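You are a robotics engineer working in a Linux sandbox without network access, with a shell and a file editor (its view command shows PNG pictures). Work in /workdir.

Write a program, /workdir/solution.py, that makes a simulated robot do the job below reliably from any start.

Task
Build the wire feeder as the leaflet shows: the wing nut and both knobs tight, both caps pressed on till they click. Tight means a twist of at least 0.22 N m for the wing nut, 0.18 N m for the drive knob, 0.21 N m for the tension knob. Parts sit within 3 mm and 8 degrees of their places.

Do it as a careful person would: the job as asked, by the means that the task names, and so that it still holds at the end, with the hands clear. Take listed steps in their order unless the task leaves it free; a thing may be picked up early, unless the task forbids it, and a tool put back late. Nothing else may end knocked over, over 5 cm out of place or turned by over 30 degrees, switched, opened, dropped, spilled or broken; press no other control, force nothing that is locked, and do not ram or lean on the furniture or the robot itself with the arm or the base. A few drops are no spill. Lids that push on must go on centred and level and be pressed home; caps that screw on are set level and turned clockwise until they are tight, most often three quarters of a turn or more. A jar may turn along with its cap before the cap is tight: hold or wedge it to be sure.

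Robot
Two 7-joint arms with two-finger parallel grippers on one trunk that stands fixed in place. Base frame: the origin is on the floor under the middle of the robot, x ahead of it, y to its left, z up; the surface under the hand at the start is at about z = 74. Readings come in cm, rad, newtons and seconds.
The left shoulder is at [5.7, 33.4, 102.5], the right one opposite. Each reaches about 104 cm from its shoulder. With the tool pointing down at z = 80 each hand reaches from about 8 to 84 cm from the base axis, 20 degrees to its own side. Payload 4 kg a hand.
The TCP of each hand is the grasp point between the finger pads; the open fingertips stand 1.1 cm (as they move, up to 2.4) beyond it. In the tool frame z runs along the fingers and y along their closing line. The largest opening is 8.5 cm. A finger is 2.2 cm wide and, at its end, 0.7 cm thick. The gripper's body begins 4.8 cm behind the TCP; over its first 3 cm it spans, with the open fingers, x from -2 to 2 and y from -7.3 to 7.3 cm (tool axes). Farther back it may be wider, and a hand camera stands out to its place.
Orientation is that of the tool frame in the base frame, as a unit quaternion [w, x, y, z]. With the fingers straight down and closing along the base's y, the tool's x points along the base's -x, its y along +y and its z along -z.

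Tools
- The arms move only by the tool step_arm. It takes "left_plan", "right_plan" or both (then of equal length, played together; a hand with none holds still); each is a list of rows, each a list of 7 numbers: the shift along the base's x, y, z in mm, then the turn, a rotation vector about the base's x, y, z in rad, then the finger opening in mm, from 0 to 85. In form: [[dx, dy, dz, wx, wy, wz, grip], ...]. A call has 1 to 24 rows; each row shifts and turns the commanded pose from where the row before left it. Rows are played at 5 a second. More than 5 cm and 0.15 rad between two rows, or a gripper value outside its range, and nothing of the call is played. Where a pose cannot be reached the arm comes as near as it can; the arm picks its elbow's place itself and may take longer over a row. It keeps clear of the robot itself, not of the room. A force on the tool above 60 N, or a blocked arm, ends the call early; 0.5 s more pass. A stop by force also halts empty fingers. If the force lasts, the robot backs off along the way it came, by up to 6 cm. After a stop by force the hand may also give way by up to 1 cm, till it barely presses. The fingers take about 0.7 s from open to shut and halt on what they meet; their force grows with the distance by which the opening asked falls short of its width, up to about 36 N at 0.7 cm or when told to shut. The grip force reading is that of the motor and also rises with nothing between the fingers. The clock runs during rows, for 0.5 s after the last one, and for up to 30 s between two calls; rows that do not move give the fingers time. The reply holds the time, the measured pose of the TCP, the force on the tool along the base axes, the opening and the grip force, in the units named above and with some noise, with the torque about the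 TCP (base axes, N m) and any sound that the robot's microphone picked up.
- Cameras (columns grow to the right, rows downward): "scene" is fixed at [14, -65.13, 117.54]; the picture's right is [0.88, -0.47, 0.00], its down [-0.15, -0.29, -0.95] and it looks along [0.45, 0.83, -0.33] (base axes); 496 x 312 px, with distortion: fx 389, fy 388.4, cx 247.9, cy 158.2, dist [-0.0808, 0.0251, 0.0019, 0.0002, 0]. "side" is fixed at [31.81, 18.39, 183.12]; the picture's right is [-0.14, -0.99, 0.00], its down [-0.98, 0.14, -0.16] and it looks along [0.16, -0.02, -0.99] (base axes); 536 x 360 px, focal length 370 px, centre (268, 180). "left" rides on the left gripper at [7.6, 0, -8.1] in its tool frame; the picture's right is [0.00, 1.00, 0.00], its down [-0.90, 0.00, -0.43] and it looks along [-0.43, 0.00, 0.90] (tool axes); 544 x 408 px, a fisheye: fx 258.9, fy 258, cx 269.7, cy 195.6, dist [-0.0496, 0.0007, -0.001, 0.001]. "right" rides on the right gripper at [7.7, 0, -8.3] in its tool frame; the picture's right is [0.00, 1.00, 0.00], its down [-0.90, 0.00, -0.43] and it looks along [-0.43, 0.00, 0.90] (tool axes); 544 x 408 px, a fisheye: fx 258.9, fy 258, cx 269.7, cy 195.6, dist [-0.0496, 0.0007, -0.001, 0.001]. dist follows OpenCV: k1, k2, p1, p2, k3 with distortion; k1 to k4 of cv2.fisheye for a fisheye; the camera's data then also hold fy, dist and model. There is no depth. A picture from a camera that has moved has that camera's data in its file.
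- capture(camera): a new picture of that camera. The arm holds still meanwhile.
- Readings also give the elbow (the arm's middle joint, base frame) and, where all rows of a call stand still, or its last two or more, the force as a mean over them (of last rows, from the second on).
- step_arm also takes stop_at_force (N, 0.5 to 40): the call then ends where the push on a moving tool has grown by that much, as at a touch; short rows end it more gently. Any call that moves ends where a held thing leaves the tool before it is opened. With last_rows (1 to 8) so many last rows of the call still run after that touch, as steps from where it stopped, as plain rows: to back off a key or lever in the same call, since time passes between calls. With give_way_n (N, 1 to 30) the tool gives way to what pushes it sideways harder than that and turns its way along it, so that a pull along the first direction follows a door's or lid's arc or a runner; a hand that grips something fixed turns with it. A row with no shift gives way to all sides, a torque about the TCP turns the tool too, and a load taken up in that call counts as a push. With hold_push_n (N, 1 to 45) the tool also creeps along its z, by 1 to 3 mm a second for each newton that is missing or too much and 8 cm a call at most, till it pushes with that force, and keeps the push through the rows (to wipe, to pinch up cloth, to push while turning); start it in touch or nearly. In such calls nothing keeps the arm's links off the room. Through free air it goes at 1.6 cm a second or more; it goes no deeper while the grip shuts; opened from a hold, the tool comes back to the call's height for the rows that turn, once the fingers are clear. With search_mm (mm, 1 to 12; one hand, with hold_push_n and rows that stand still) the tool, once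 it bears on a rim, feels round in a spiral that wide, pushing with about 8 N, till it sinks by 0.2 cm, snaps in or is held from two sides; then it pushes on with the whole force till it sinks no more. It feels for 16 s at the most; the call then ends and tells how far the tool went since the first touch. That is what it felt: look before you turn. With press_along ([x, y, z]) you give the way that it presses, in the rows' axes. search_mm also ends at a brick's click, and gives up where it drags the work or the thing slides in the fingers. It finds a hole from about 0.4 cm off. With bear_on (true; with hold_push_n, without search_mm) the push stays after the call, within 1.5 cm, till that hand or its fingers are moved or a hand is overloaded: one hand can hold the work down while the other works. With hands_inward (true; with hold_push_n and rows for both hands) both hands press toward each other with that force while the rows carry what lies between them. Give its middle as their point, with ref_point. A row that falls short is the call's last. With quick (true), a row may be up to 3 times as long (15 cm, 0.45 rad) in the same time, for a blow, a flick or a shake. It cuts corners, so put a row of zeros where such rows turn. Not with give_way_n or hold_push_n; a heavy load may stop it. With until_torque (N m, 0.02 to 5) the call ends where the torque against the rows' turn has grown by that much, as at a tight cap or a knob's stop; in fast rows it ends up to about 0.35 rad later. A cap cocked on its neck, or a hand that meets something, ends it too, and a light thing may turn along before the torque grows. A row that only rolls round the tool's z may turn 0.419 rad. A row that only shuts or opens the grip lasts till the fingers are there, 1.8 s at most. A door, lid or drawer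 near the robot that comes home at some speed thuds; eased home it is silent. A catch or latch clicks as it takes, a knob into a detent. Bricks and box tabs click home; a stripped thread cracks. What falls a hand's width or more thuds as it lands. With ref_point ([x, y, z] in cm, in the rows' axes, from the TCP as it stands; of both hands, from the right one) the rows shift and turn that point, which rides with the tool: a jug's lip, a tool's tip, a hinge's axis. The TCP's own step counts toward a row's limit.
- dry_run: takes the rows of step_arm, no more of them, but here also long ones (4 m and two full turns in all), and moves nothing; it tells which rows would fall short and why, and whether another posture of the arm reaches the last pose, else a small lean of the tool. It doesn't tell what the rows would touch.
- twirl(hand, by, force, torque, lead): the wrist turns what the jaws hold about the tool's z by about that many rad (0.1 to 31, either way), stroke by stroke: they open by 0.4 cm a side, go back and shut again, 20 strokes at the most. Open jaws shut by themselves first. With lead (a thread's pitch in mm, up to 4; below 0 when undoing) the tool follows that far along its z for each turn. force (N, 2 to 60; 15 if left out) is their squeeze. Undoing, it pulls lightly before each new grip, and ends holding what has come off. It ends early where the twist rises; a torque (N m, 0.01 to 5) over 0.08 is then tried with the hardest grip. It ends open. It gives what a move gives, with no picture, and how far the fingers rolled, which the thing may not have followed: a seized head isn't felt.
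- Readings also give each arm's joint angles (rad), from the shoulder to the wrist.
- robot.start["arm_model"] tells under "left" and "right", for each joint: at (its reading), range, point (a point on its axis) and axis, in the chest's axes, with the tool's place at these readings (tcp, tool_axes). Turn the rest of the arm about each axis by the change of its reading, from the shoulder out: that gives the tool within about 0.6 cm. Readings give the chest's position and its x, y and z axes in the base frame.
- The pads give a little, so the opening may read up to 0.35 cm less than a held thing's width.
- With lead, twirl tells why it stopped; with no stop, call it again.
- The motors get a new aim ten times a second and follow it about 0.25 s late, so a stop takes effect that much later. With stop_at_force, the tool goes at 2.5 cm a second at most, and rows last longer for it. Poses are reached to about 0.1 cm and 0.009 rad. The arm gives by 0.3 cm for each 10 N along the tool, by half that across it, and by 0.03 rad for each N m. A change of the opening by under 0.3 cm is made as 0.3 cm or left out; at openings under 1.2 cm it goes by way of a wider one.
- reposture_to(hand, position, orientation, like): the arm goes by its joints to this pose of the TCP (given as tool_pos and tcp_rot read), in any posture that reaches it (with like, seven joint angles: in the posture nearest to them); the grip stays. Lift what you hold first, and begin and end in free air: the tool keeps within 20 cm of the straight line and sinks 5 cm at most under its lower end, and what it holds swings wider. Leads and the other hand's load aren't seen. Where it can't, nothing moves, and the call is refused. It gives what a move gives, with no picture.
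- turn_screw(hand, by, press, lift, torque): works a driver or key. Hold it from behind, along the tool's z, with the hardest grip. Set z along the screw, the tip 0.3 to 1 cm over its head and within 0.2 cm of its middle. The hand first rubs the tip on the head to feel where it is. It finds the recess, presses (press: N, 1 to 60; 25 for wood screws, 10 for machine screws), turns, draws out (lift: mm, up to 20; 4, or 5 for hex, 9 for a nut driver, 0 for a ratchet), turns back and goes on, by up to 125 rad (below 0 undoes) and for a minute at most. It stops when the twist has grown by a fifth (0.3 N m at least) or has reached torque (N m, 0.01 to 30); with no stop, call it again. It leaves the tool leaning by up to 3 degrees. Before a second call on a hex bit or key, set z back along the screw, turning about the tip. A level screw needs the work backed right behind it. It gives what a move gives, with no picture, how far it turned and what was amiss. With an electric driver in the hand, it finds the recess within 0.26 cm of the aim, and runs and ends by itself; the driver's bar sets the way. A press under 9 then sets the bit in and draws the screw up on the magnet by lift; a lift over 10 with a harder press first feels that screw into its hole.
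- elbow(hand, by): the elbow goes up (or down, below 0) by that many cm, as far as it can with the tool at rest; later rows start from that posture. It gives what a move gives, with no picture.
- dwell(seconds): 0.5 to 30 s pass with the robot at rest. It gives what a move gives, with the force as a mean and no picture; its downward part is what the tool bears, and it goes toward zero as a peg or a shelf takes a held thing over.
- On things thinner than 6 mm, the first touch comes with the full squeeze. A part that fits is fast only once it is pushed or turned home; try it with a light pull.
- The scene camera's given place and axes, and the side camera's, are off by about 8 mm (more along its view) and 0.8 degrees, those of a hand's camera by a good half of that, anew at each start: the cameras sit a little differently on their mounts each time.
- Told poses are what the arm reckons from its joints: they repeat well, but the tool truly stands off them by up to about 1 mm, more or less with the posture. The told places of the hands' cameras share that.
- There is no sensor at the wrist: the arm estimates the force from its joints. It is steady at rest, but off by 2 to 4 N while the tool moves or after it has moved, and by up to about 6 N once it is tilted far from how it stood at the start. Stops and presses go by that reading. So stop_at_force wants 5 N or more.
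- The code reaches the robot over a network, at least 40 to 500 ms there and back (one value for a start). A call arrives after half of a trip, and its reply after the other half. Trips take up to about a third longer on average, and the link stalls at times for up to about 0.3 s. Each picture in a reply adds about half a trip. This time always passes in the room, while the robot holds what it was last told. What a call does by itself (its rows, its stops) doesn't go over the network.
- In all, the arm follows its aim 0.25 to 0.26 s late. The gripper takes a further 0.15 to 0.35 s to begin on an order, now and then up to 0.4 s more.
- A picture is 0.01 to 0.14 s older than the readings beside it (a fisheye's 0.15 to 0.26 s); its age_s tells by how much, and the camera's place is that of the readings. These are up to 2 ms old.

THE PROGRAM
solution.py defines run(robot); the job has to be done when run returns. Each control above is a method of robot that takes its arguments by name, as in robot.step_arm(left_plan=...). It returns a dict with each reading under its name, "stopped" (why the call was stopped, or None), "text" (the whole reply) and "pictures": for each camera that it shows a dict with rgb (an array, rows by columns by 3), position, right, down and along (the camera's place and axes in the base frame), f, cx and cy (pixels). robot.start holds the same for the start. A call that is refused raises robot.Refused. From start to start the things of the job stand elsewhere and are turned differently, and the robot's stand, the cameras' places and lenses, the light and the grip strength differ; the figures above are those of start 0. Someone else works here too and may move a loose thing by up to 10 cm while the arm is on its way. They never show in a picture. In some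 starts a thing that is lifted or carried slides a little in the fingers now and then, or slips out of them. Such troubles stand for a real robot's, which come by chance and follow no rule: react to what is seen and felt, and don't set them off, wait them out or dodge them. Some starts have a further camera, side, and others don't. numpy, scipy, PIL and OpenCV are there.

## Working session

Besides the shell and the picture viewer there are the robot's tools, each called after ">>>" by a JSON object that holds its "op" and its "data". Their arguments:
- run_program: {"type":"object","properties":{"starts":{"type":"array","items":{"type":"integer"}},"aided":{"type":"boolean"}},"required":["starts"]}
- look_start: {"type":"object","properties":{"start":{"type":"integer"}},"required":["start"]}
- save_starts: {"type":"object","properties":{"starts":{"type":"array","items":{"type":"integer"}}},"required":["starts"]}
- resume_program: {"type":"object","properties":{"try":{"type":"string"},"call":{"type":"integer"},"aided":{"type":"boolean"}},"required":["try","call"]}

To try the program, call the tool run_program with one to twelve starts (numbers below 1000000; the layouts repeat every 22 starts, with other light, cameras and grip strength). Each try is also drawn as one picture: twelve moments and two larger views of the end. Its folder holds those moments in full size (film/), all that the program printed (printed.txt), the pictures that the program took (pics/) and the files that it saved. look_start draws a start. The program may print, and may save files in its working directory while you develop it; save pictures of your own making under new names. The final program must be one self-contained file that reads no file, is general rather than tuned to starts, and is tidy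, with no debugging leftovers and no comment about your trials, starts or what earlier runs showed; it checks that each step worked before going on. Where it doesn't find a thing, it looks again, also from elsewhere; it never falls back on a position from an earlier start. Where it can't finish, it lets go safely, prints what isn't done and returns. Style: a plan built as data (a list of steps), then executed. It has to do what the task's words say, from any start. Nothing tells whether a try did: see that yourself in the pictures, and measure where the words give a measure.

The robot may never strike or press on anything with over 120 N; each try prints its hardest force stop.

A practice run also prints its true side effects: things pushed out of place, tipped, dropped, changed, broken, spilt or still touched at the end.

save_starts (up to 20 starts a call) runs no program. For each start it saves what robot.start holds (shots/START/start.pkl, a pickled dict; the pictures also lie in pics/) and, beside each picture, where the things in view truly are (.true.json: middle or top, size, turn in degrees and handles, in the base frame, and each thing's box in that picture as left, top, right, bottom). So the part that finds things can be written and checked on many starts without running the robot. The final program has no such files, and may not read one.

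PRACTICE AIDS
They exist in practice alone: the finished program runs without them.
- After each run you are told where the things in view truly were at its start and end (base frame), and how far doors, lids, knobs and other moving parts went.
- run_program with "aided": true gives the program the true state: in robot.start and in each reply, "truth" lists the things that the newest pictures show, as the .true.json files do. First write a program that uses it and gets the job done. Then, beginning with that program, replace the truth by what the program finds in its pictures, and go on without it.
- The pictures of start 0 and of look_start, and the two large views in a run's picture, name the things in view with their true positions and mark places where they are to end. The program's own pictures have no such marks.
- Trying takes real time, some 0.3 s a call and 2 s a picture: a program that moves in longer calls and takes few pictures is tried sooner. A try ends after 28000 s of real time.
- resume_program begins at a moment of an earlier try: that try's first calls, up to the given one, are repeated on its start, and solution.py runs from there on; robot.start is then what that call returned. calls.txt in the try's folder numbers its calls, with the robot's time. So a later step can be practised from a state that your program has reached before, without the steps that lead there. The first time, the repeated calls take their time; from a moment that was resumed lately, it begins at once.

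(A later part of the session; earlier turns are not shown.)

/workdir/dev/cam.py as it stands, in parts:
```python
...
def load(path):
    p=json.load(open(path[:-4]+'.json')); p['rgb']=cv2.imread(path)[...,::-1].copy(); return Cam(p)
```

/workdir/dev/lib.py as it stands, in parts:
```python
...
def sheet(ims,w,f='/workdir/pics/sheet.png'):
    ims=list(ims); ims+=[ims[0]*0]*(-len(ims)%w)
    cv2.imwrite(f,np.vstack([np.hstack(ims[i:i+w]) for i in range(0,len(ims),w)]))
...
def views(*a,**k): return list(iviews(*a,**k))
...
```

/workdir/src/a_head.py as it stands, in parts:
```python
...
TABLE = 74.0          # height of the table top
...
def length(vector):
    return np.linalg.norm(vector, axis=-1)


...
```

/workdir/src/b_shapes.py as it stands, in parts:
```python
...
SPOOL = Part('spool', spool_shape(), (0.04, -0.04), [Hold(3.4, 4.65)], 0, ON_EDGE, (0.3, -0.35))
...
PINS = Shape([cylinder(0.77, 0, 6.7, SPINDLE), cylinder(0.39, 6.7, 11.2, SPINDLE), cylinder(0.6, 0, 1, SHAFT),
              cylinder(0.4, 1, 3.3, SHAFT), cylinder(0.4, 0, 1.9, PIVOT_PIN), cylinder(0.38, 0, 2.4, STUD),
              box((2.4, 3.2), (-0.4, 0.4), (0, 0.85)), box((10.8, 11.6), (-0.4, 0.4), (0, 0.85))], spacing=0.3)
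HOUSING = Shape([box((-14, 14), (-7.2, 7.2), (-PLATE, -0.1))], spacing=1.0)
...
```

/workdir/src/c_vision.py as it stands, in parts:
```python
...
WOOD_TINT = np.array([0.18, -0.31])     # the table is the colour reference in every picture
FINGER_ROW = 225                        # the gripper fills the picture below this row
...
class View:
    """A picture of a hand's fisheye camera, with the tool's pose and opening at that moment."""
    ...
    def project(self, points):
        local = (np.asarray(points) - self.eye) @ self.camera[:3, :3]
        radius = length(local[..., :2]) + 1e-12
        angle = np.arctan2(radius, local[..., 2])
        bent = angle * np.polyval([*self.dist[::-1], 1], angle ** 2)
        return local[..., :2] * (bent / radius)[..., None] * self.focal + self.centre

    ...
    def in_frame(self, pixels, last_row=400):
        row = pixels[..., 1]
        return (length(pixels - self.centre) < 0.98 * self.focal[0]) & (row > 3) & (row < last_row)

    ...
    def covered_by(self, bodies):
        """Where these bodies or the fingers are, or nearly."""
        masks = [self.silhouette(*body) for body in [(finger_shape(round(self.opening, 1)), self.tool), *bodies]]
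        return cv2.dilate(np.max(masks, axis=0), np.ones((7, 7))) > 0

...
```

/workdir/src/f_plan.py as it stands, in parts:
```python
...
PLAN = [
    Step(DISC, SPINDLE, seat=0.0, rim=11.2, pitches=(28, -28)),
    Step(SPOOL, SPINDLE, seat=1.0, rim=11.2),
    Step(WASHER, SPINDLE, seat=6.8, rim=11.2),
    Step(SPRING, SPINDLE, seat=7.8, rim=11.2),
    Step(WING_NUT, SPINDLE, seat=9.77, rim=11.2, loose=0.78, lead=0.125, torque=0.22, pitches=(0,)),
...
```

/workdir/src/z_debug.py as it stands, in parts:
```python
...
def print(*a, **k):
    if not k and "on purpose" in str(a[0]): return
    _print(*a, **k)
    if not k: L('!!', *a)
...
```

View /tmp/o.png

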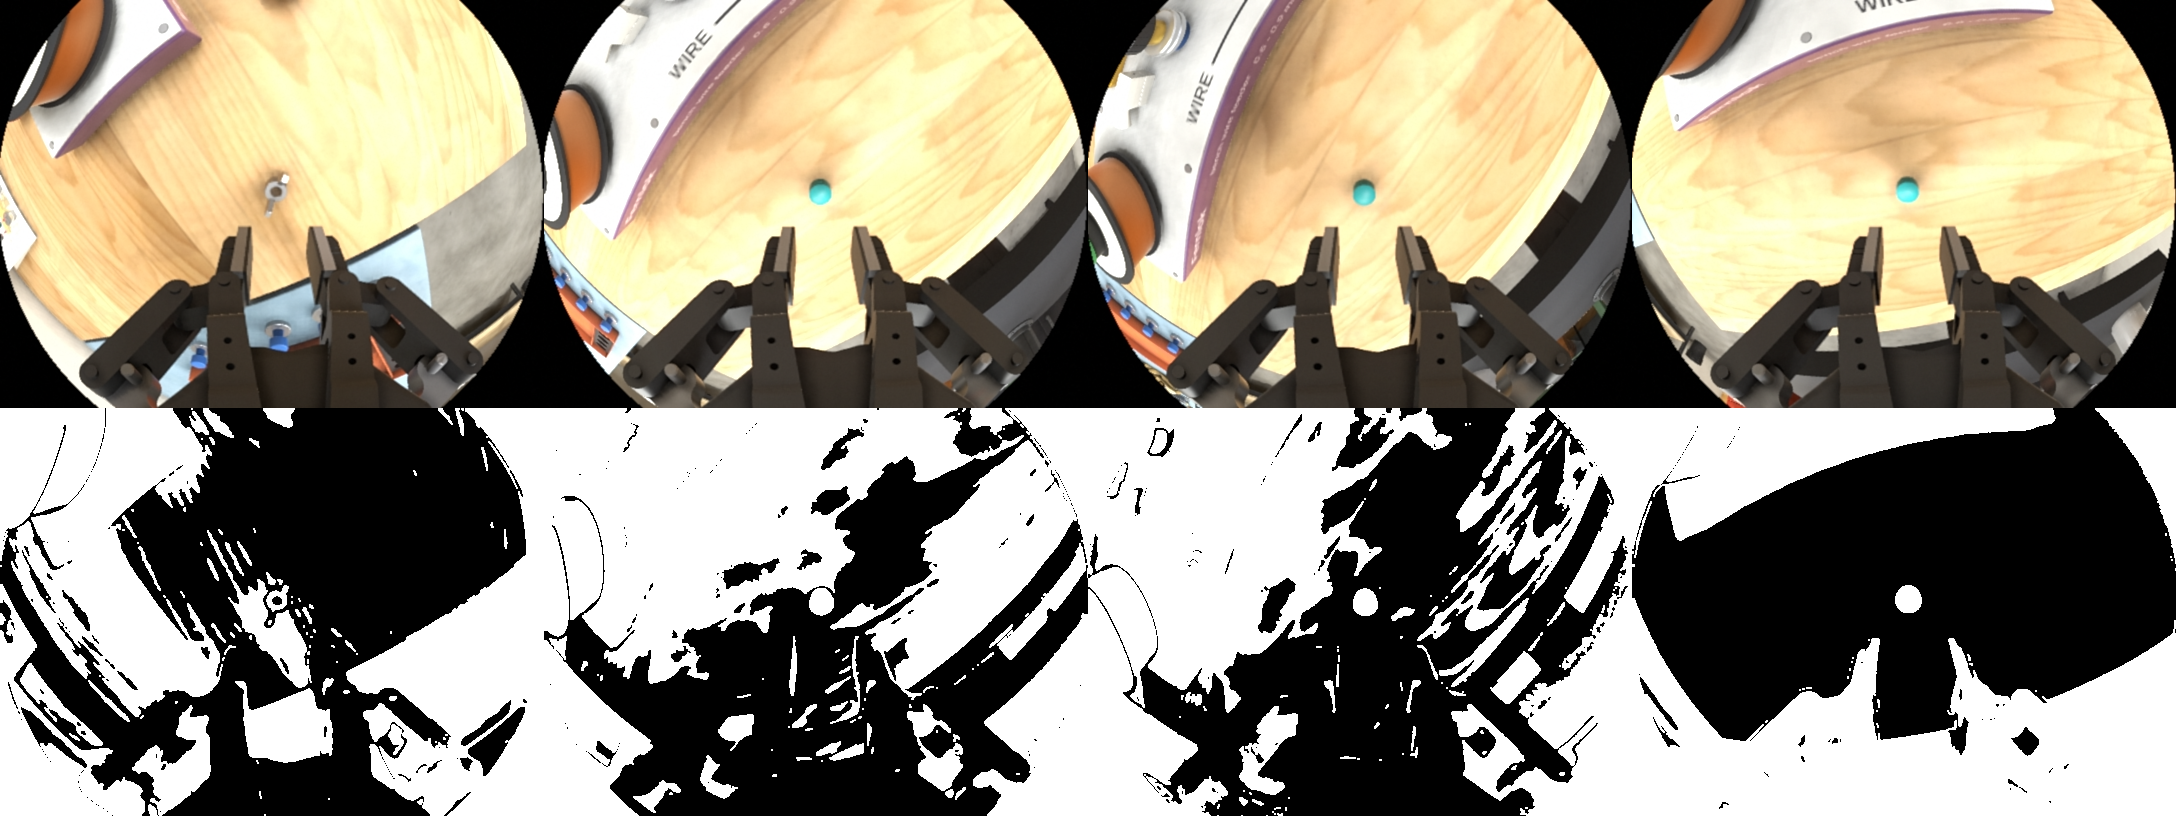

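```bash
cd /workdir; cat dev/t_wb3.py; echo ------; cat dev/t_wb4.py; ls runs/*/views.pkl | wc -l; du -sh runs; nproc; free -g | head -2
```

```text
exec(open('dev/lib.py').read())
def raw(rgb):
    smooth = cv2.GaussianBlur(rgb.astype(np.float32), (0, 0), 0.8)[::3, ::3]
    r, g, b = np.log(smooth + 6).transpose(2, 0, 1); return np.dstack([r - g, b - g, g])[(g > 3.8) & (smooth[..., 0] < 245)]
def est(t, k, n, rad=0.2):
    ref = np.r_[k * WOOD_TINT, 0]
    for _ in range(n):
        w = length(t[:, :2] - ref[:2]) < rad
        if w.sum() < 50: return np.full(3, 9.)
        ref = np.median(t[w], 0)
    return ref
M = {'old': (1, 1), '1.25x2': (1.25, 2), '1.25x3': (1.25, 3), '1.35x3': (1.35, 3), '1.45x3': (1.45, 3)}
res = {}
for f in sorted(glob.glob('runs/05[47]*/views.pkl') + glob.glob('runs/035_start121/views.pkl')):
    V = pickle.load(open(f, 'rb'))
    for side in ('left', 'right'):
        T = [raw(cv2.imdecode(d['png'], 1)) for d in [d for d in V if d['side'] == side][:70:2]]
        true = np.median([est(t, 1.25, 3)[:2] for t in T], 0)
        for warm in (None, 0.18, 0.22, 0.5, 0.55, 0.6):
            d = np.r_[(warm - true @ unit(WOOD_TINT)) * unit(WOOD_TINT), 0] if warm else np.zeros(3)
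            for m, a in M.items(): res.setdefault((warm, m), []).extend(length(est(t + d, *a)[:2] - d[:2] - true) for t in T)
for k, e in res.items(): e = np.array(e); print(k, len(e), np.percentile(e, (50, 90, 99, 100)).round(3), (e > 0.06).sum())
------
exec(open('dev/lib.py').read())
def raw(rgb):
    smooth = cv2.GaussianBlur(rgb.astype(np.float32), (0, 0), 0.8)[::3, ::3]
    r, g, b = np.log(smooth + 6).transpose(2, 0, 1); return np.dstack([r - g, b - g, g])[(g > 3.8) & (smooth[..., 0] < 245)]
def est(t, k, n, rad=0.2):
    ref = np.r_[k * WOOD_TINT, 0]
    for _ in range(n):
        w = length(t[:, :2] - ref[:2]) < rad
        if w.sum() < 50: return np.full(3, 9.)
        ref = np.median(t[w], 0)
    return ref
def est2(t, q, rad, wide=0.4):
    near = t[length(t[:, :2] - WOOD_TINT) < wide]
    if len(near) < 50: return np.full(3, 9.)
    warmth = near[:, :2] @ WOOD_TINT
    ref = np.median(near[warmth >= np.quantile(warmth, q)], 0)
    return np.median(near[length(near[:, :2] - ref[:2]) < rad], 0)
M = {'q.6': (.6, .15), 'q.7': (.7, .15), 'q.7/.2': (.7, .2), 'q.8': (.8, .2)}
N = {'old': (1, 1), '1.25x2': (1.25, 2), '1.25x3': (1.25, 3), '1.35x3': (1.35, 3), '1.45x3': (1.45, 3)}
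res = {}
for f in sorted(glob.glob('runs/05[47]*/views.pkl') + glob.glob('runs/035_start121/views.pkl')):
    V = pickle.load(open(f, 'rb'))
    for side in ('left', 'right'):
        T = [raw(cv2.imdecode(d['png'], 1)) for d in [d for d in V if d['side'] == side][:70:2]]
        true = np.median([est(t, 1.25, 3)[:2] for t in T], 0)
        for warm in (None, 0.12, 0.2, 0.55, 0.62):
            d = np.r_[(warm - true @ unit(WOOD_TINT)) * unit(WOOD_TINT), 0] if warm else np.zeros(3)
            for m, a in M.items(): res.setdefault((warm, m), []).extend(length(est2(t + d, *a)[:2] - d[:2] - true) for t in T)
for k, e in res.items(): e = np.array(e); print(k, len(e), np.percentile(e, (50, 90, 99, 100)).round(3), (e > 0.06).sum())
121
12G	runs
2
               total        used        free      shared  buff/cache   available
Mem:               3           0           2           0           0           3
```

```bash
cd /workdir; cat > dev/t_wb5.py <<'EOF'
exec(open('dev/lib.py').read())
# cache: downsampled smooth image + table mask + plate mask
x, y = np.meshgrid(np.arange(37, 88, .25), np.arange(-38, 46, .25)); cells = np.c_[x.ravel(), y.ravel(), np.full(x.size, TABLE)]
out = []
for f in sorted(glob.glob('runs/062*/views.pkl') + glob.glob('runs/05[47]*/views.pkl') + glob.glob('runs/035_start121/views.pkl')):
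    V = pickle.load(open(f, 'rb')); feeder = [d['feeder'] for d in V if d['feeder'] is not None][0]
    for d in V:
        if d['tag'] not in ('tour', 'locate', 'take'): continue
        v = View(dict(d['cam'], rgb=cv2.imdecode(d['png'], 1)), d['tool'], d['width'], d['mount'])
        px = v.project(cells); ok = v.in_frame(px, FINGER_ROW)
        m = np.zeros(v.rgb.shape[:2], np.uint8); m[px[ok, 1].astype(int), px[ok, 0].astype(int)] = 1
        m = cv2.morphologyEx(m, cv2.MORPH_CLOSE, np.ones((9, 9))) > 0
        m &= ~v.covered_by([(HOUSING, feeder), (PINS, feeder), (SPOOL.shape, feeder @ PLAN[1].pose)])
        smooth = cv2.GaussianBlur(v.rgb.astype(np.float32), (0, 0), 0.8)
        out.append((f.split('/')[1], d['side'], d['n'], d['tag'], smooth[::4, ::4].round().astype(np.uint8), m[::4, ::4].copy()))
pickle.dump(out, open('/tmp/wb.pkl', 'wb')); print(len(out))
EOF
time python3 dev/t_wb5.py
```

```text
1935
real	0m33.809s
user	0m32.421s
sys	0m0.896s
```

```bash
cd /workdir; cat > dev/t_wb6.py <<'EOF'
exec(open('dev/lib.py').read())
D = pickle.load(open('/tmp/wb.pkl', 'rb'))
def prep(s):
    s = s.astype(np.float32); r, g, b = np.log(s + 6).transpose(2, 0, 1); return s, np.dstack([r - g, b - g, g])
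def things(s, tones, table):
    tones = tones - (table - (*WOOD_TINT, 0))
    tones[s.min(2) > 245, :2] = 0
    gl = (s[..., 0] > 245) & (s[..., 2] < 238) & (tones[..., 1] < -0.08)
    tones[gl, 0] = tones[gl, 0].clip(WOOD_TINT[0]); gl &= s[..., 1] > 245
    tones[gl, 1] = tones[gl, 1].clip(None, WOOD_TINT[1])
    return length((tones[..., :2] - WOOD_TINT) / (0.09, 0.14)) > 1
def est(s, t, k=1.3, n=3, rad=(.2, .2, .2), rows=999, low=3.8, high=245):
    ok = (t[..., 2] > low) & (s[..., 0] < high); ok[rows // 4:] = False
    lit = t[ok]; table = np.r_[k * WOOD_TINT, 5]
    for r in rad:
        w = lit[length(lit[:, :2] - table[:2]) < r]
        table = np.median(w, 0) if len(w) > 30 else table
    return table
M = {'geo': None, 'old': dict(k=1, rad=(.2,)), 'now': {}, 'rows': dict(rows=225), 'low4.4': dict(low=4.4), 'low4.6': dict(low=4.6), 'rows+low4.4': dict(rows=225, low=4.4),
     'shrink': dict(rad=(.2, .15, .1)), 'shrink+rows': dict(rad=(.2, .15, .1), rows=225), 'shrink+low': dict(rad=(.2, .15, .1), low=4.4), 'shrink+rows+low': dict(rad=(.2, .15, .1), low=4.4, rows=225),
     'shrink2+rows+low': dict(rad=(.2, .12, .12, .12), low=4.4, rows=225),'1.4shrink+rows+low': dict(k=1.4, rad=(.22, .15, .12), low=4.4, rows=225)}
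R = {m: [] for m in M}; keys = []; G = {}
for run, side, n, tag, s, mask in D:
    if mask.sum() < 300: continue
    s, t = prep(s); keys.append((run, side, n, tag))
    ok = mask & (s[..., 0] < 245); geo = np.median(t[ok], 0); G.setdefault((run, side), []).append(geo)
    for m, a in M.items():
        table = geo if a is None else est(s, t, **a)
        R[m].append(things(s, t, table)[mask].mean())
base = np.array(R['geo']); print('geo', np.percentile(base, (50, 90, 99, 100)))
for m in M:
    e = np.array(R[m]) - base; o = np.argsort(-e)[:4]
    print('%-20s' % m, (e > 0.02).sum(), (e > 0.05).sum(), (e > 0.2).sum(), [(keys[i][0][4:], keys[i][1][0], keys[i][2], round(float(e[i]), 2)) for i in o])
if len(sys.argv) > 1:
  for k, g in G.items(): g = np.array(g); print(k, np.median(g, 0), g.std(0), np.ptp(g, axis=0))
EOF
time python3 dev/t_wb6.py 1
```

```text
geo [0.12 0.29 0.93 0.98]
geo                  0 0 0 [('start121', 'l', 4, 0.0), ('start121', 'l', 6, 0.0), ('start121', 'l', 8, 0.0), ('start121', 'l', 10, 0.0)]
old                  342 245 152 [('start762', 'r', 130, 1.0), ('start762', 'r', 382, 0.95), ('start762', 'r', 20, 0.94), ('start762', 'r', 123, 0.92)]
now                  44 28 18 [('start500', 'l', 160, 0.8), ('start500', 'l', 690, 0.65), ('start500', 'l', 698, 0.64), ('start247', 'r', 24, 0.57)]
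rows                 11 10 6 [('start246', 'l', 59, 0.43), ('start444', 'l', 60, 0.41), ('start752', 'l', 59, 0.29), ('start752', 'l', 64, 0.25)]
low4.4               28 13 7 [('start246', 'l', 59, 0.43), ('start444', 'l', 60, 0.4), ('start752', 'l', 59, 0.29), ('start752', 'l', 64, 0.24)]
low4.6               37 17 6 [('start246', 'l', 59, 0.43), ('start444', 'l', 60, 0.4), ('start752', 'l', 59, 0.29), ('start752', 'l', 64, 0.24)]
rows+low4.4          14 11 7 [('start484', 'l', 468, 0.99), ('start246', 'l', 59, 0.43), ('start444', 'l', 60, 0.41), ('start752', 'l', 59, 0.29)]
shrink               34 16 10 [('start484', 'l', 463, 0.97), ('start246', 'l', 59, 0.43), ('start444', 'l', 60, 0.4), ('start752', 'l', 59, 0.29)]
shrink+rows          18 11 7 [('start484', 'l', 463, 0.97), ('start246', 'l', 59, 0.43), ('start444', 'l', 60, 0.41), ('start752', 'l', 59, 0.29)]
shrink+low           31 13 7 [('start484', 'l', 463, 0.97), ('start246', 'l', 59, 0.43), ('start444', 'l', 60, 0.4), ('start752', 'l', 59, 0.29)]
shrink+rows+low      21 13 8 [('start484', 'l', 468, 0.99), ('start484', 'l', 463, 0.97), ('start246', 'l', 59, 0.43), ('start444', 'l', 60, 0.41)]
shrink2+rows+low     16 11 8 [('start484', 'l', 468, 0.99), ('start484', 'l', 463, 0.97), ('start246', 'l', 59, 0.43), ('start444', 'l', 60, 0.41)]
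1.4shrink+rows+low   16 12 9 [('start484', 'l', 664, 1.0), ('start484', 'l', 468, 0.99), ('start484', 'l', 463, 0.97), ('start246', 'l', 59, 0.43)]
('035_start121', 'left') [ 0.23 -0.38  5.16] [0.06 0.09 0.04] [0.34 0.43 0.16]
('035_start121', 'right') [ 0.3  -0.41  4.95] [0.01 0.02 0.1 ] [0.05 0.07 0.46]
('054_start242', 'left') [ 0.16 -0.32  5.01] [0.01 0.02 0.09] [0.03 0.06 0.36]
('054_start242', 'right') [ 0.19 -0.35  5.18] [0.01 0.02 0.05] [0.05 0.1  0.2 ]
('054_start243', 'left') [ 0.16 -0.26  5.09] [0.01 0.01 0.08] [0.03 0.06 0.3 ]
('054_start243', 'right') [ 0.15 -0.24  5.09] [0.01 0.01 0.1 ] [0.02 0.05 0.42]
('054_start244', 'left') [ 0.21 -0.31  5.12] [0.01 0.02 0.11] [0.04 0.07 0.43]
('054_start244', 'right') [ 0.18 -0.3   5.  ] [0.01 0.02 0.13] [0.04 0.08 0.4 ]
('054_start245', 'left') [ 0.14 -0.28  4.98] [0.01 0.02 0.09] [0.05 0.08 0.41]
('054_start245', 'right') [ 0.15 -0.28  5.  ] [0.01 0.02 0.12] [0.04 0.06 0.46]
('054_start246', 'left') [ 0.19 -0.31  4.96] [0.04 0.07 0.1 ] [0.18 0.28 0.44]
('054_start246', 'right') [ 0.17 -0.3   4.91] [0.01 0.02 0.08] [0.04 0.06 0.26]
('054_start247', 'left') [ 0.2  -0.36  5.21] [0.01 0.02 0.08] [0.06 0.08 0.33]
('054_start247', 'right') [ 0.23 -0.41  5.17] [0.01 0.02 0.06] [0.04 0.08 0.27]
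('054_start248', 'left') [ 0.21 -0.34  5.18] [0.01 0.04 0.05] [0.04 0.2  0.23]
('054_start248', 'right') [ 0.17 -0.32  4.94] [0.01 0.01 0.16] [0.06 0.06 0.71]
('054_start249', 'left') [ 0.15 -0.26  5.11] [0.01 0.02 0.1 ] [0.04 0.07 0.41]
('054_start249', 'right') [ 0.18 -0.29  5.06] [0.01 0.02 0.1 ] [0.04 0.07 0.41]
('054_start250', 'left') [ 0.23 -0.34  5.12] [0.01 0.01 0.08] [0.03 0.06 0.39]
('054_start250', 'right') [ 0.2  -0.34  5.06] [0.01 0.01 0.08] [0.03 0.06 0.38]
('054_start251', 'left') [ 0.2  -0.35  5.14] [0.03 0.06 0.08] [0.16 0.28 0.26]
('054_start251', 'right') [ 0.21 -0.34  4.96] [0.01 0.01 0.09] [0.03 0.06 0.37]
('054_start252', 'left') [ 0.2  -0.36  4.84] [0.01 0.02 0.07] [0.04 0.05 0.3 ]
('054_start252', 'right') [ 0.19 -0.37  4.95] [0.01 0.02 0.13] [0.05 0.08 0.53]
('054_start253', 'left') [ 0.17 -0.32  5.16] [0.01 0.02 0.1 ] [0.05 0.1  0.45]
('054_start253', 'right') [ 0.18 -0.34  5.09] [0.01 0.02 0.07] [0.03 0.06 0.34]
('057_start607', 'left') [ 0.22 -0.37  5.2 ] [0.12 0.15 0.04] [0.37 0.44 0.3 ]
('057_start607', 'right') [ 0.31 -0.44  5.08] [0.01 0.01 0.07] [0.06 0.12 0.51]
('062_start444', 'left') [ 0.19 -0.36  5.1 ] [0.04 0.07 0.09] [0.18 0.3  0.34]
('062_start444', 'right') [ 0.21 -0.36  4.9 ] [0.01 0.02 0.07] [0.03 0.06 0.3 ]
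('062_start449', 'left') [ 0.23 -0.35  5.08] [0.04 0.07 0.1 ] [0.17 0.28 0.33]
('062_start449', 'right') [ 0.21 -0.33  5.11] [0.01 0.02 0.1 ] [0.04 0.06 0.41]
('062_start484', 'left') [ 0.07 -0.22  5.26] [0.01 0.01 0.09] [0.03 0.05 0.4 ]
('062_start484', 'right') [ 0.1  -0.22  4.82] [0.01 0.01 0.09] [0.03 0.06 0.39]
('062_start500', 'left') [ 0.21 -0.35  5.22] [0.04 0.06 0.05] [0.18 0.3  0.22]
('062_start500', 'right') [ 0.26 -0.37  5.11] [0.01 0.02 0.08] [0.04 0.07 0.32]
('062_start511', 'left') [ 0.18 -0.31  5.07] [0.01 0.02 0.09] [0.04 0.08 0.35]
('062_start511', 'right') [ 0.17 -0.29  4.97] [0.01 0.02 0.1 ] [0.03 0.06 0.45]
('062_start607', 'left') [ 0.21 -0.37  5.18] [0.08 0.12 0.05] [0.35 0.43 0.18]
('062_start607', 'right') [ 0.31 -0.45  5.04] [0.01 0.02 0.12] [0.06 0.1  0.47]
('062_start702', 'left') [ 0.2  -0.32  5.19] [0.01 0.02 0.07] [0.05 0.08 0.31]
('062_start702', 'right') [ 0.23 -0.37  5.11] [0.01 0.02 0.1 ] [0.04 0.07 0.37]
('062_start747', 'left') [ 0.17 -0.3   5.09] [0.01 0.02 0.08] [0.02 0.06 0.31]
('062_start747', 'right') [ 0.18 -0.3   5.03] [0.01 0.02 0.08] [0.04 0.06 0.39]
('062_start752', 'left') [ 0.13 -0.31  5.04] [0.04 0.07 0.11] [0.18 0.29 0.43]
('062_start752', 'right') [ 0.18 -0.33  5.06] [0.01 0.02 0.08] [0.03 0.06 0.32]
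('062_start754', 'left') [ 0.23 -0.43  5.16] [0.03 0.05 0.06] [0.17 0.3  0.25]
('062_start754', 'right') [ 0.2  -0.38  5.14] [0.01 0.02 0.12] [0.04 0.07 0.52]
('062_start755', 'left') [ 0.21 -0.35  5.13] [0.01 0.01 0.07] [0.03 0.04 0.23]
('062_start755', 'right') [ 0.33 -0.45  4.97] [0.01 0.01 0.1 ] [0.04 0.06 0.41]
('062_start762', 'left') [ 0.19 -0.31  5.18] [0.04 0.06 0.06] [0.18 0.29 0.2 ]
('062_start762', 'right') [ 0.37 -0.44  5.  ] [0.01 0.05 0.11] [0.08 0.24 0.58]
real	1m20.621s
user	1m14.066s
sys	0m5.144s
```

```bash
cd /workdir; cat >> dev/t_wb6.py <<'EOF'
e = np.array(R['rows']) - base; ims = []
DD = {(d[0], d[1], d[2], d[3]): d for d in D}
for i in list(np.argsort(-e)[:10]) + list(np.argsort(-np.array(R['rows']))[:10]):
    d = DD[keys[i]]; s, t = prep(d[4]); table = est(s, t, rows=225); th = things(s, t, table)
    print(keys[i], round(e[i], 2), round(base[i], 2), table, np.median(G[keys[i][:2]], 0))
    ims.append(cv2.resize(np.vstack([d[4][..., ::-1], np.dstack([th * 255, th * 255, d[5] * 255]).astype(np.uint8)]), None, fx=1.4, fy=1.4))
sheet(ims, 10, '/tmp/o.png')
EOF
sed -i "s/^M = {'geo'.*/M = {'geo': None, 'now': {}, 'rows': dict(rows=225)}/; /^     'shrink/d" dev/t_wb6.py; python3 dev/t_wb6.py
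```

```text
geo [0.12 0.29 0.93 0.98]
geo                  0 0 0 [('start121', 'l', 4, 0.0), ('start121', 'l', 6, 0.0), ('start121', 'l', 8, 0.0), ('start121', 'l', 10, 0.0)]
now                  44 28 18 [('start500', 'l', 160, 0.8), ('start500', 'l', 690, 0.65), ('start500', 'l', 698, 0.64), ('start247', 'r', 24, 0.57)]
rows                 11 10 6 [('start246', 'l', 59, 0.43), ('start444', 'l', 60, 0.41), ('start752', 'l', 59, 0.29), ('start752', 'l', 64, 0.25)]
('054_start246', 'left', 59, 'locate') 0.43 0.32 [ 0.21 -0.36  4.94] [ 0.19 -0.31  4.96]
('062_start444', 'left', 60, 'locate') 0.41 0.34 [ 0.21 -0.41  4.92] [ 0.19 -0.36  5.1 ]
('062_start752', 'left', 59, 'locate') 0.29 0.48 [ 0.15 -0.35  4.91] [ 0.13 -0.31  5.04]
('062_start752', 'left', 64, 'take') 0.25 0.43 [ 0.15 -0.34  4.91] [ 0.13 -0.31  5.04]
('062_start449', 'left', 768, 'take') 0.22 0.43 [ 0.23 -0.34  5.  ] [ 0.23 -0.35  5.08]
('054_start251', 'left', 730, 'take') 0.21 0.44 [ 0.2  -0.34  4.98] [ 0.2  -0.35  5.14]
('062_start444', 'left', 65, 'take') 0.2 0.44 [ 0.2  -0.4   5.06] [ 0.19 -0.36  5.1 ]
('062_start500', 'left', 160, 'tour') 0.15 0.03 [ 0.13 -0.21  5.11] [ 0.21 -0.35  5.22]
('054_start246', 'left', 122, 'take') 0.14 0.48 [ 0.19 -0.29  4.91] [ 0.19 -0.31  4.96]
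('054_start246', 'left', 65, 'take') 0.11 0.46 [ 0.21 -0.35  4.85] [ 0.19 -0.31  4.96]
('062_start752', 'left', 59, 'locate') 0.29 0.48 [ 0.15 -0.35  4.91] [ 0.13 -0.31  5.04]
('062_start444', 'left', 60, 'locate') 0.41 0.34 [ 0.21 -0.41  4.92] [ 0.19 -0.36  5.1 ]
('054_start246', 'left', 59, 'locate') 0.43 0.32 [ 0.21 -0.36  4.94] [ 0.19 -0.31  4.96]
('062_start752', 'left', 64, 'take') 0.25 0.43 [ 0.15 -0.34  4.91] [ 0.13 -0.31  5.04]
('062_start449', 'left', 768, 'take') 0.22 0.43 [ 0.23 -0.34  5.  ] [ 0.23 -0.35  5.08]
('054_start251', 'left', 730, 'take') 0.21 0.44 [ 0.2  -0.34  4.98] [ 0.2  -0.35  5.14]
('062_start444', 'left', 65, 'take') 0.2 0.44 [ 0.2  -0.4   5.06] [ 0.19 -0.36  5.1 ]
('062_start762', 'right', 406, 'take') -0.21 0.84 [ 0.36 -0.42  4.95] [ 0.37 -0.44  5.  ]
('054_start246', 'left', 122, 'take') 0.14 0.48 [ 0.19 -0.29  4.91] [ 0.19 -0.31  4.96]
('062_start762', 'right', 677, 'locate') -0.0 0.6 [ 0.4  -0.49  4.7 ] [ 0.37 -0.44  5.  ]
```

View /tmp/o.png

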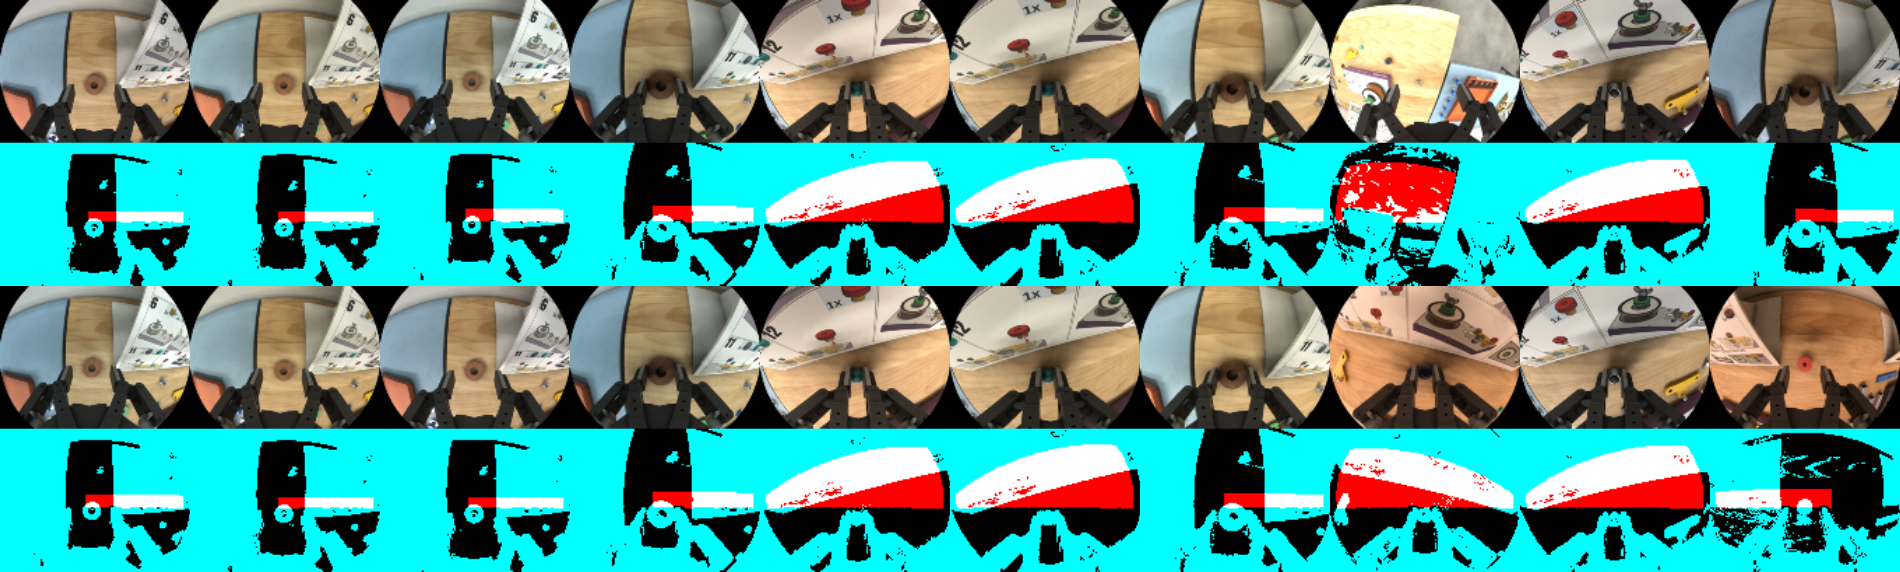

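```bash
cd /workdir; cat > dev/t_wb7.py <<'EOF'
exec(open('dev/lib.py').read())
def prep(rgb):
    s = cv2.GaussianBlur(rgb.astype(np.float32), (0, 0), 0.8)[::3, ::3]; r, g, b = np.log(s + 6).transpose(2, 0, 1); return s, np.dstack([r - g, b - g, g])
def est(s, t, k=1.3, rad=(.2, .2, .2), rows=999, low=3.8, high=245):
    ok = (t[..., 2] > low) & (s[..., 0] < high); ok[rows // 3:] = False
    lit = t[ok]; table = np.r_[k * WOOD_TINT, 5]
    for r in rad:
        w = lit[length(lit[:, :2] - table[:2]) < r]
        table = np.median(w, 0) if len(w) > 55 else table
    return table
M = {'now': {}, 'rows': dict(rows=225), 'rows2': dict(rows=225, rad=(.2, .2)), 'rows250': dict(rows=225, high=250), 'rows.15': dict(rows=225, rad=(.2,.15,.15)), 'rows253': dict(rows=225, high=253)}
E = {m: [] for m in M}; keys = []
for f in sorted(glob.glob('runs/062*/views.pkl') + glob.glob('runs/05[47]*/views.pkl') + glob.glob('runs/035_start121/views.pkl')):
    V = pickle.load(open(f, 'rb'))
    for side in ('left', 'right'):
        ds = [d for d in V if d['side'] == side]; T = [prep(cv2.imdecode(d['png'], 1)) for d in ds]
        R = {m: np.array([est(*x, **a) for x in T]) for m, a in M.items()}
        true = np.median(R['rows'], 0); keys += [(f.split('/')[1][9:], side[0], d['n'], d['tag']) for d in ds]
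        for m in M: E[m] += list(length((R[m] - true)[:, :2]))
for m, e in E.items():
    e = np.array(e); print(m, len(e), np.percentile(e, (50, 90, 99, 100)).round(3), (e > 0.06).sum(), (e > 0.1).sum(), [(*keys[i], round(float(e[i]), 2)) for i in np.argsort(-e)[:8]])
EOF
time python3 dev/t_wb7.py
```

```text
now 2830 [0.01 0.03 0.06 0.34] 24 21 [('607', 'l', 817, 'tour', 0.34), ('607', 'l', 1269, 'tour', 0.34), ('607', 'l', 1153, 'tour', 0.34), ('500', 'l', 166, 'tour', 0.31), ('500', 'l', 698, 'tour', 0.27), ('500', 'l', 160, 'tour', 0.26), ('500', 'l', 10, 'tour', 0.26), ('500', 'l', 53, 'tour', 0.26)]
rows 2830 [0.01 0.03 0.05 0.26] 12 5 [('242', 'l', 121, 'take', 0.26), ('484', 'l', 170, 'take', 0.22), ('500', 'l', 160, 'tour', 0.14), ('500', 'l', 166, 'tour', 0.11), ('500', 'l', 698, 'tour', 0.11), ('500', 'l', 694, 'tour', 0.1), ('607', 'l', 817, 'tour', 0.09), ('607', 'l', 1269, 'tour', 0.08)]
rows2 2830 [0.01 0.03 0.05 0.26] 11 3 [('242', 'l', 121, 'take', 0.26), ('484', 'l', 170, 'take', 0.22), ('484', 'l', 463, 'locate', 0.21), ('500', 'l', 698, 'tour', 0.08), ('607', 'l', 817, 'tour', 0.07), ('247', 'l', 113, 'tour', 0.07), ('500', 'l', 160, 'tour', 0.07), ('500', 'l', 166, 'tour', 0.07)]
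rows250 2830 [0.01 0.03 0.05 0.26] 8 3 [('242', 'l', 121, 'take', 0.26), ('484', 'l', 170, 'take', 0.22), ('500', 'l', 166, 'tour', 0.11), ('500', 'l', 698, 'tour', 0.08), ('247', 'l', 113, 'tour', 0.08), ('500', 'l', 160, 'tour', 0.07), ('702', 'l', 166, 'take', 0.06), ('500', 'l', 53, 'tour', 0.06)]
rows.15 2830 [0.01 0.03 0.05 0.26] 9 3 [('242', 'l', 121, 'take', 0.26), ('484', 'l', 463, 'locate', 0.24), ('484', 'l', 170, 'take', 0.22), ('247', 'l', 113, 'tour', 0.07), ('500', 'l', 698, 'tour', 0.07), ('607', 'l', 1269, 'tour', 0.07), ('607', 'l', 817, 'tour', 0.07), ('500', 'l', 166, 'tour', 0.07)]
rows253 2830 [0.01 0.03 0.05 0.26] 15 2 [('242', 'l', 121, 'take', 0.26), ('484', 'l', 170, 'take', 0.22), ('500', 'l', 160, 'tour', 0.1), ('500', 'l', 166, 'tour', 0.1), ('500', 'l', 698, 'tour', 0.08), ('607', 'l', 492, 'tour', 0.08), ('500', 'l', 694, 'tour', 0.08), ('247', 'l', 113, 'tour', 0.08)]
real	1m0.209s
user	0m57.502s
sys	0m1.956s
```

```bash
cd /workdir; cat > /tmp/v.py <<'EOF'
exec(open('dev/lib.py').read())
out=[]
for r,n in (('054_start242',121),('062_start484',170),('062_start484',463),('062_start500',166)):
    for v in pickle.load(open(f'runs/{r}/views.pkl','rb')):
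        if v['n']==n: out.append(cv2.imdecode(v['png'],1)[...,::-1])
sheet(out,4,'/tmp/o.png')
EOF
python3 /tmp/v.py
```

```text
(no output)
```

View /tmp/o.png

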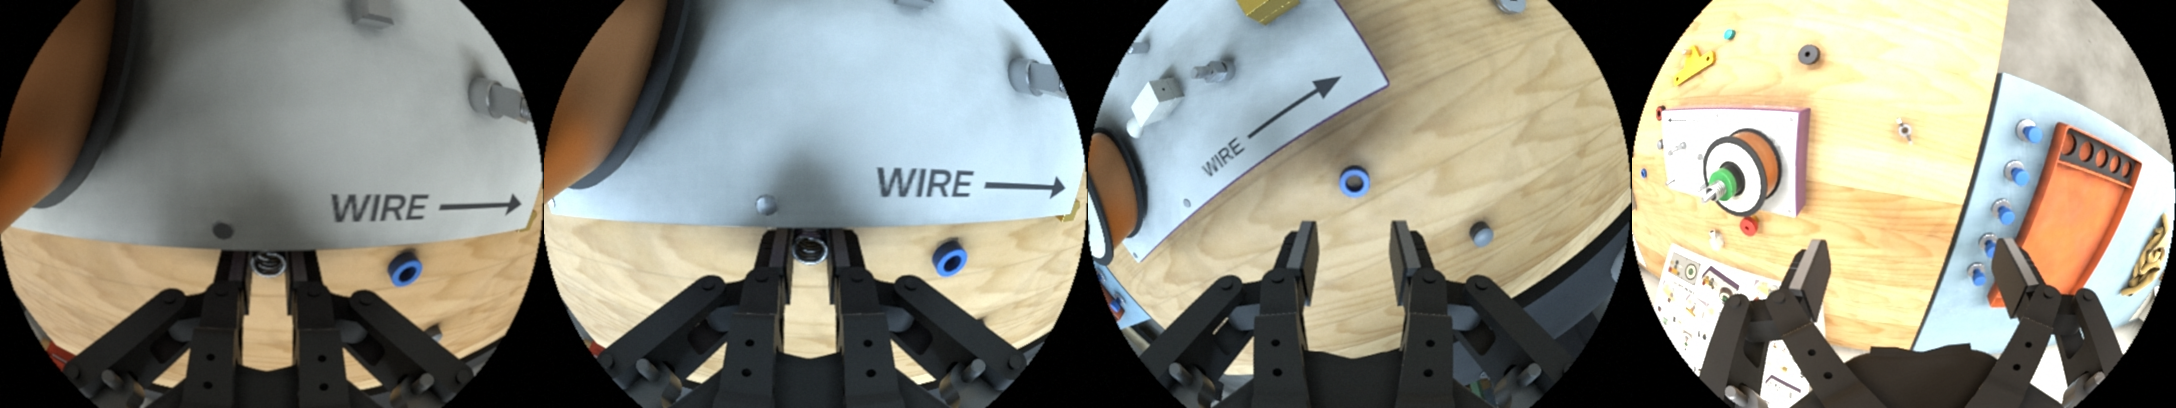

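```bash
cd /workdir; cat > dev/t_wb8.py <<'EOF'
exec(open('dev/lib.py').read())
def prep(rgb):
    s = cv2.GaussianBlur(rgb.astype(np.float32), (0, 0), 0.8)[::3, ::3]; r, g, b = np.log(s + 6).transpose(2, 0, 1); return s, np.dstack([r - g, b - g, g])
def est(s, t, start, rad, rows=999, low=3.8, high=245):
    ok = (t[..., 2] > low) & (s[..., 0] < high); ok[rows // 3:] = False
    lit = t[ok]; table = np.r_[start, 5]
    for r in rad:
        w = lit[length(lit[:, :2] - table[:2]) < r]
        table = np.median(w, 0) if len(w) > 55 else table
    return table
M = {'.1': (.1,), '.12': (.12,), '.15': (.15,), '.2': (.2,)}
E = {m: [] for m in [*M, 'run', 'first']}; keys = []; B = {m: [] for m in M}
for f in sorted(glob.glob('runs/062*/views.pkl') + glob.glob('runs/05[47]*/views.pkl') + glob.glob('runs/035_start121/views.pkl')):
    V = pickle.load(open(f, 'rb'))
    for side in ('left', 'right'):
        ds = [d for d in V if d['side'] == side]; T = [prep(cv2.imdecode(d['png'], 1)) for d in ds]
        W = np.array([est(*x, 1.3 * WOOD_TINT, (.2, .2, .15), 225) for x in T]); run = np.array([np.median(W[:i + 1], 0) for i in range(len(W))])
        true = np.median(W, 0); keys += [(f.split('/')[1][9:], side[0], d['n'], d['tag']) for d in ds]
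        E['run'] += list(length((run - true)[:, :2])); E['first'] += list(length((W - true)[:, :2]))
        for m in M:
            R = np.array([est(*x, w[:2], M[m]) for x, w in zip(T, run)]); E[m] += list(length((R - true)[:, :2])); B[m] += list(R[:, 2] - W[:, 2])
for m, e in E.items():
    e = np.array(e); print(m, len(e), np.percentile(e, (50, 90, 99, 100)).round(3), (e > 0.06).sum(), (e > 0.1).sum(), [(*keys[i], round(float(e[i]), 2)) for i in np.argsort(-e)[:6]])
for m in B: print(m, np.percentile(B[m], (0, 1, 50, 99, 100)))
EOF
time python3 dev/t_wb8.py
```

```text
.1 2830 [0.01 0.02 0.04 0.06] 0 0 [('242', 'l', 121, 'take', 0.06), ('484', 'l', 170, 'take', 0.05), ('702', 'l', 79, 'locate', 0.05), ('762', 'l', 103, 'take', 0.05), ('762', 'l', 98, 'locate', 0.05), ('762', 'r', 130, 'take', 0.04)]
.12 2830 [0.01 0.02 0.04 0.06] 0 0 [('242', 'l', 121, 'take', 0.06), ('247', 'l', 113, 'tour', 0.05), ('702', 'l', 79, 'locate', 0.05), ('484', 'l', 170, 'take', 0.05), ('762', 'l', 98, 'locate', 0.05), ('762', 'l', 103, 'take', 0.05)]
.15 2830 [0.01 0.02 0.04 0.06] 1 0 [('500', 'l', 53, 'tour', 0.06), ('242', 'l', 121, 'take', 0.06), ('247', 'l', 113, 'tour', 0.06), ('607', 'l', 817, 'tour', 0.06), ('500', 'l', 166, 'tour', 0.06), ('607', 'l', 1269, 'tour', 0.05)]
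.2 2830 [0.01 0.02 0.05 0.17] 14 5 [('607', 'l', 1269, 'tour', 0.17), ('607', 'l', 817, 'tour', 0.17), ('607', 'l', 1153, 'tour', 0.16), ('500', 'l', 10, 'tour', 0.12), ('500', 'l', 53, 'tour', 0.11), ('500', 'l', 160, 'tour', 0.08)]
run 2830 [0.   0.01 0.03 0.05] 0 0 [('449', 'l', 4, 'tour', 0.05), ('449', 'l', 6, 'tour', 0.05), ('449', 'l', 8, 'tour', 0.04), ('249', 'l', 4, 'tour', 0.04), ('253', 'l', 5, 'tour', 0.04), ('249', 'l', 6, 'tour', 0.04)]
first 2830 [0.01 0.03 0.05 0.26] 9 3 [('242', 'l', 121, 'take', 0.26), ('484', 'l', 463, 'locate', 0.24), ('484', 'l', 170, 'take', 0.22), ('500', 'l', 698, 'tour', 0.07), ('247', 'l', 113, 'tour', 0.07), ('500', 'l', 166, 'tour', 0.07)]
.1 [-0.09 -0.06  0.01  0.12  1.05]
.12 [-0.12 -0.06  0.01  0.11  1.05]
.15 [-0.16 -0.07  0.01  0.1   1.05]
.2 [-1.26 -0.09 -0.    0.09  1.05]
real	0m44.618s
user	0m41.625s
sys	0m1.824s
```

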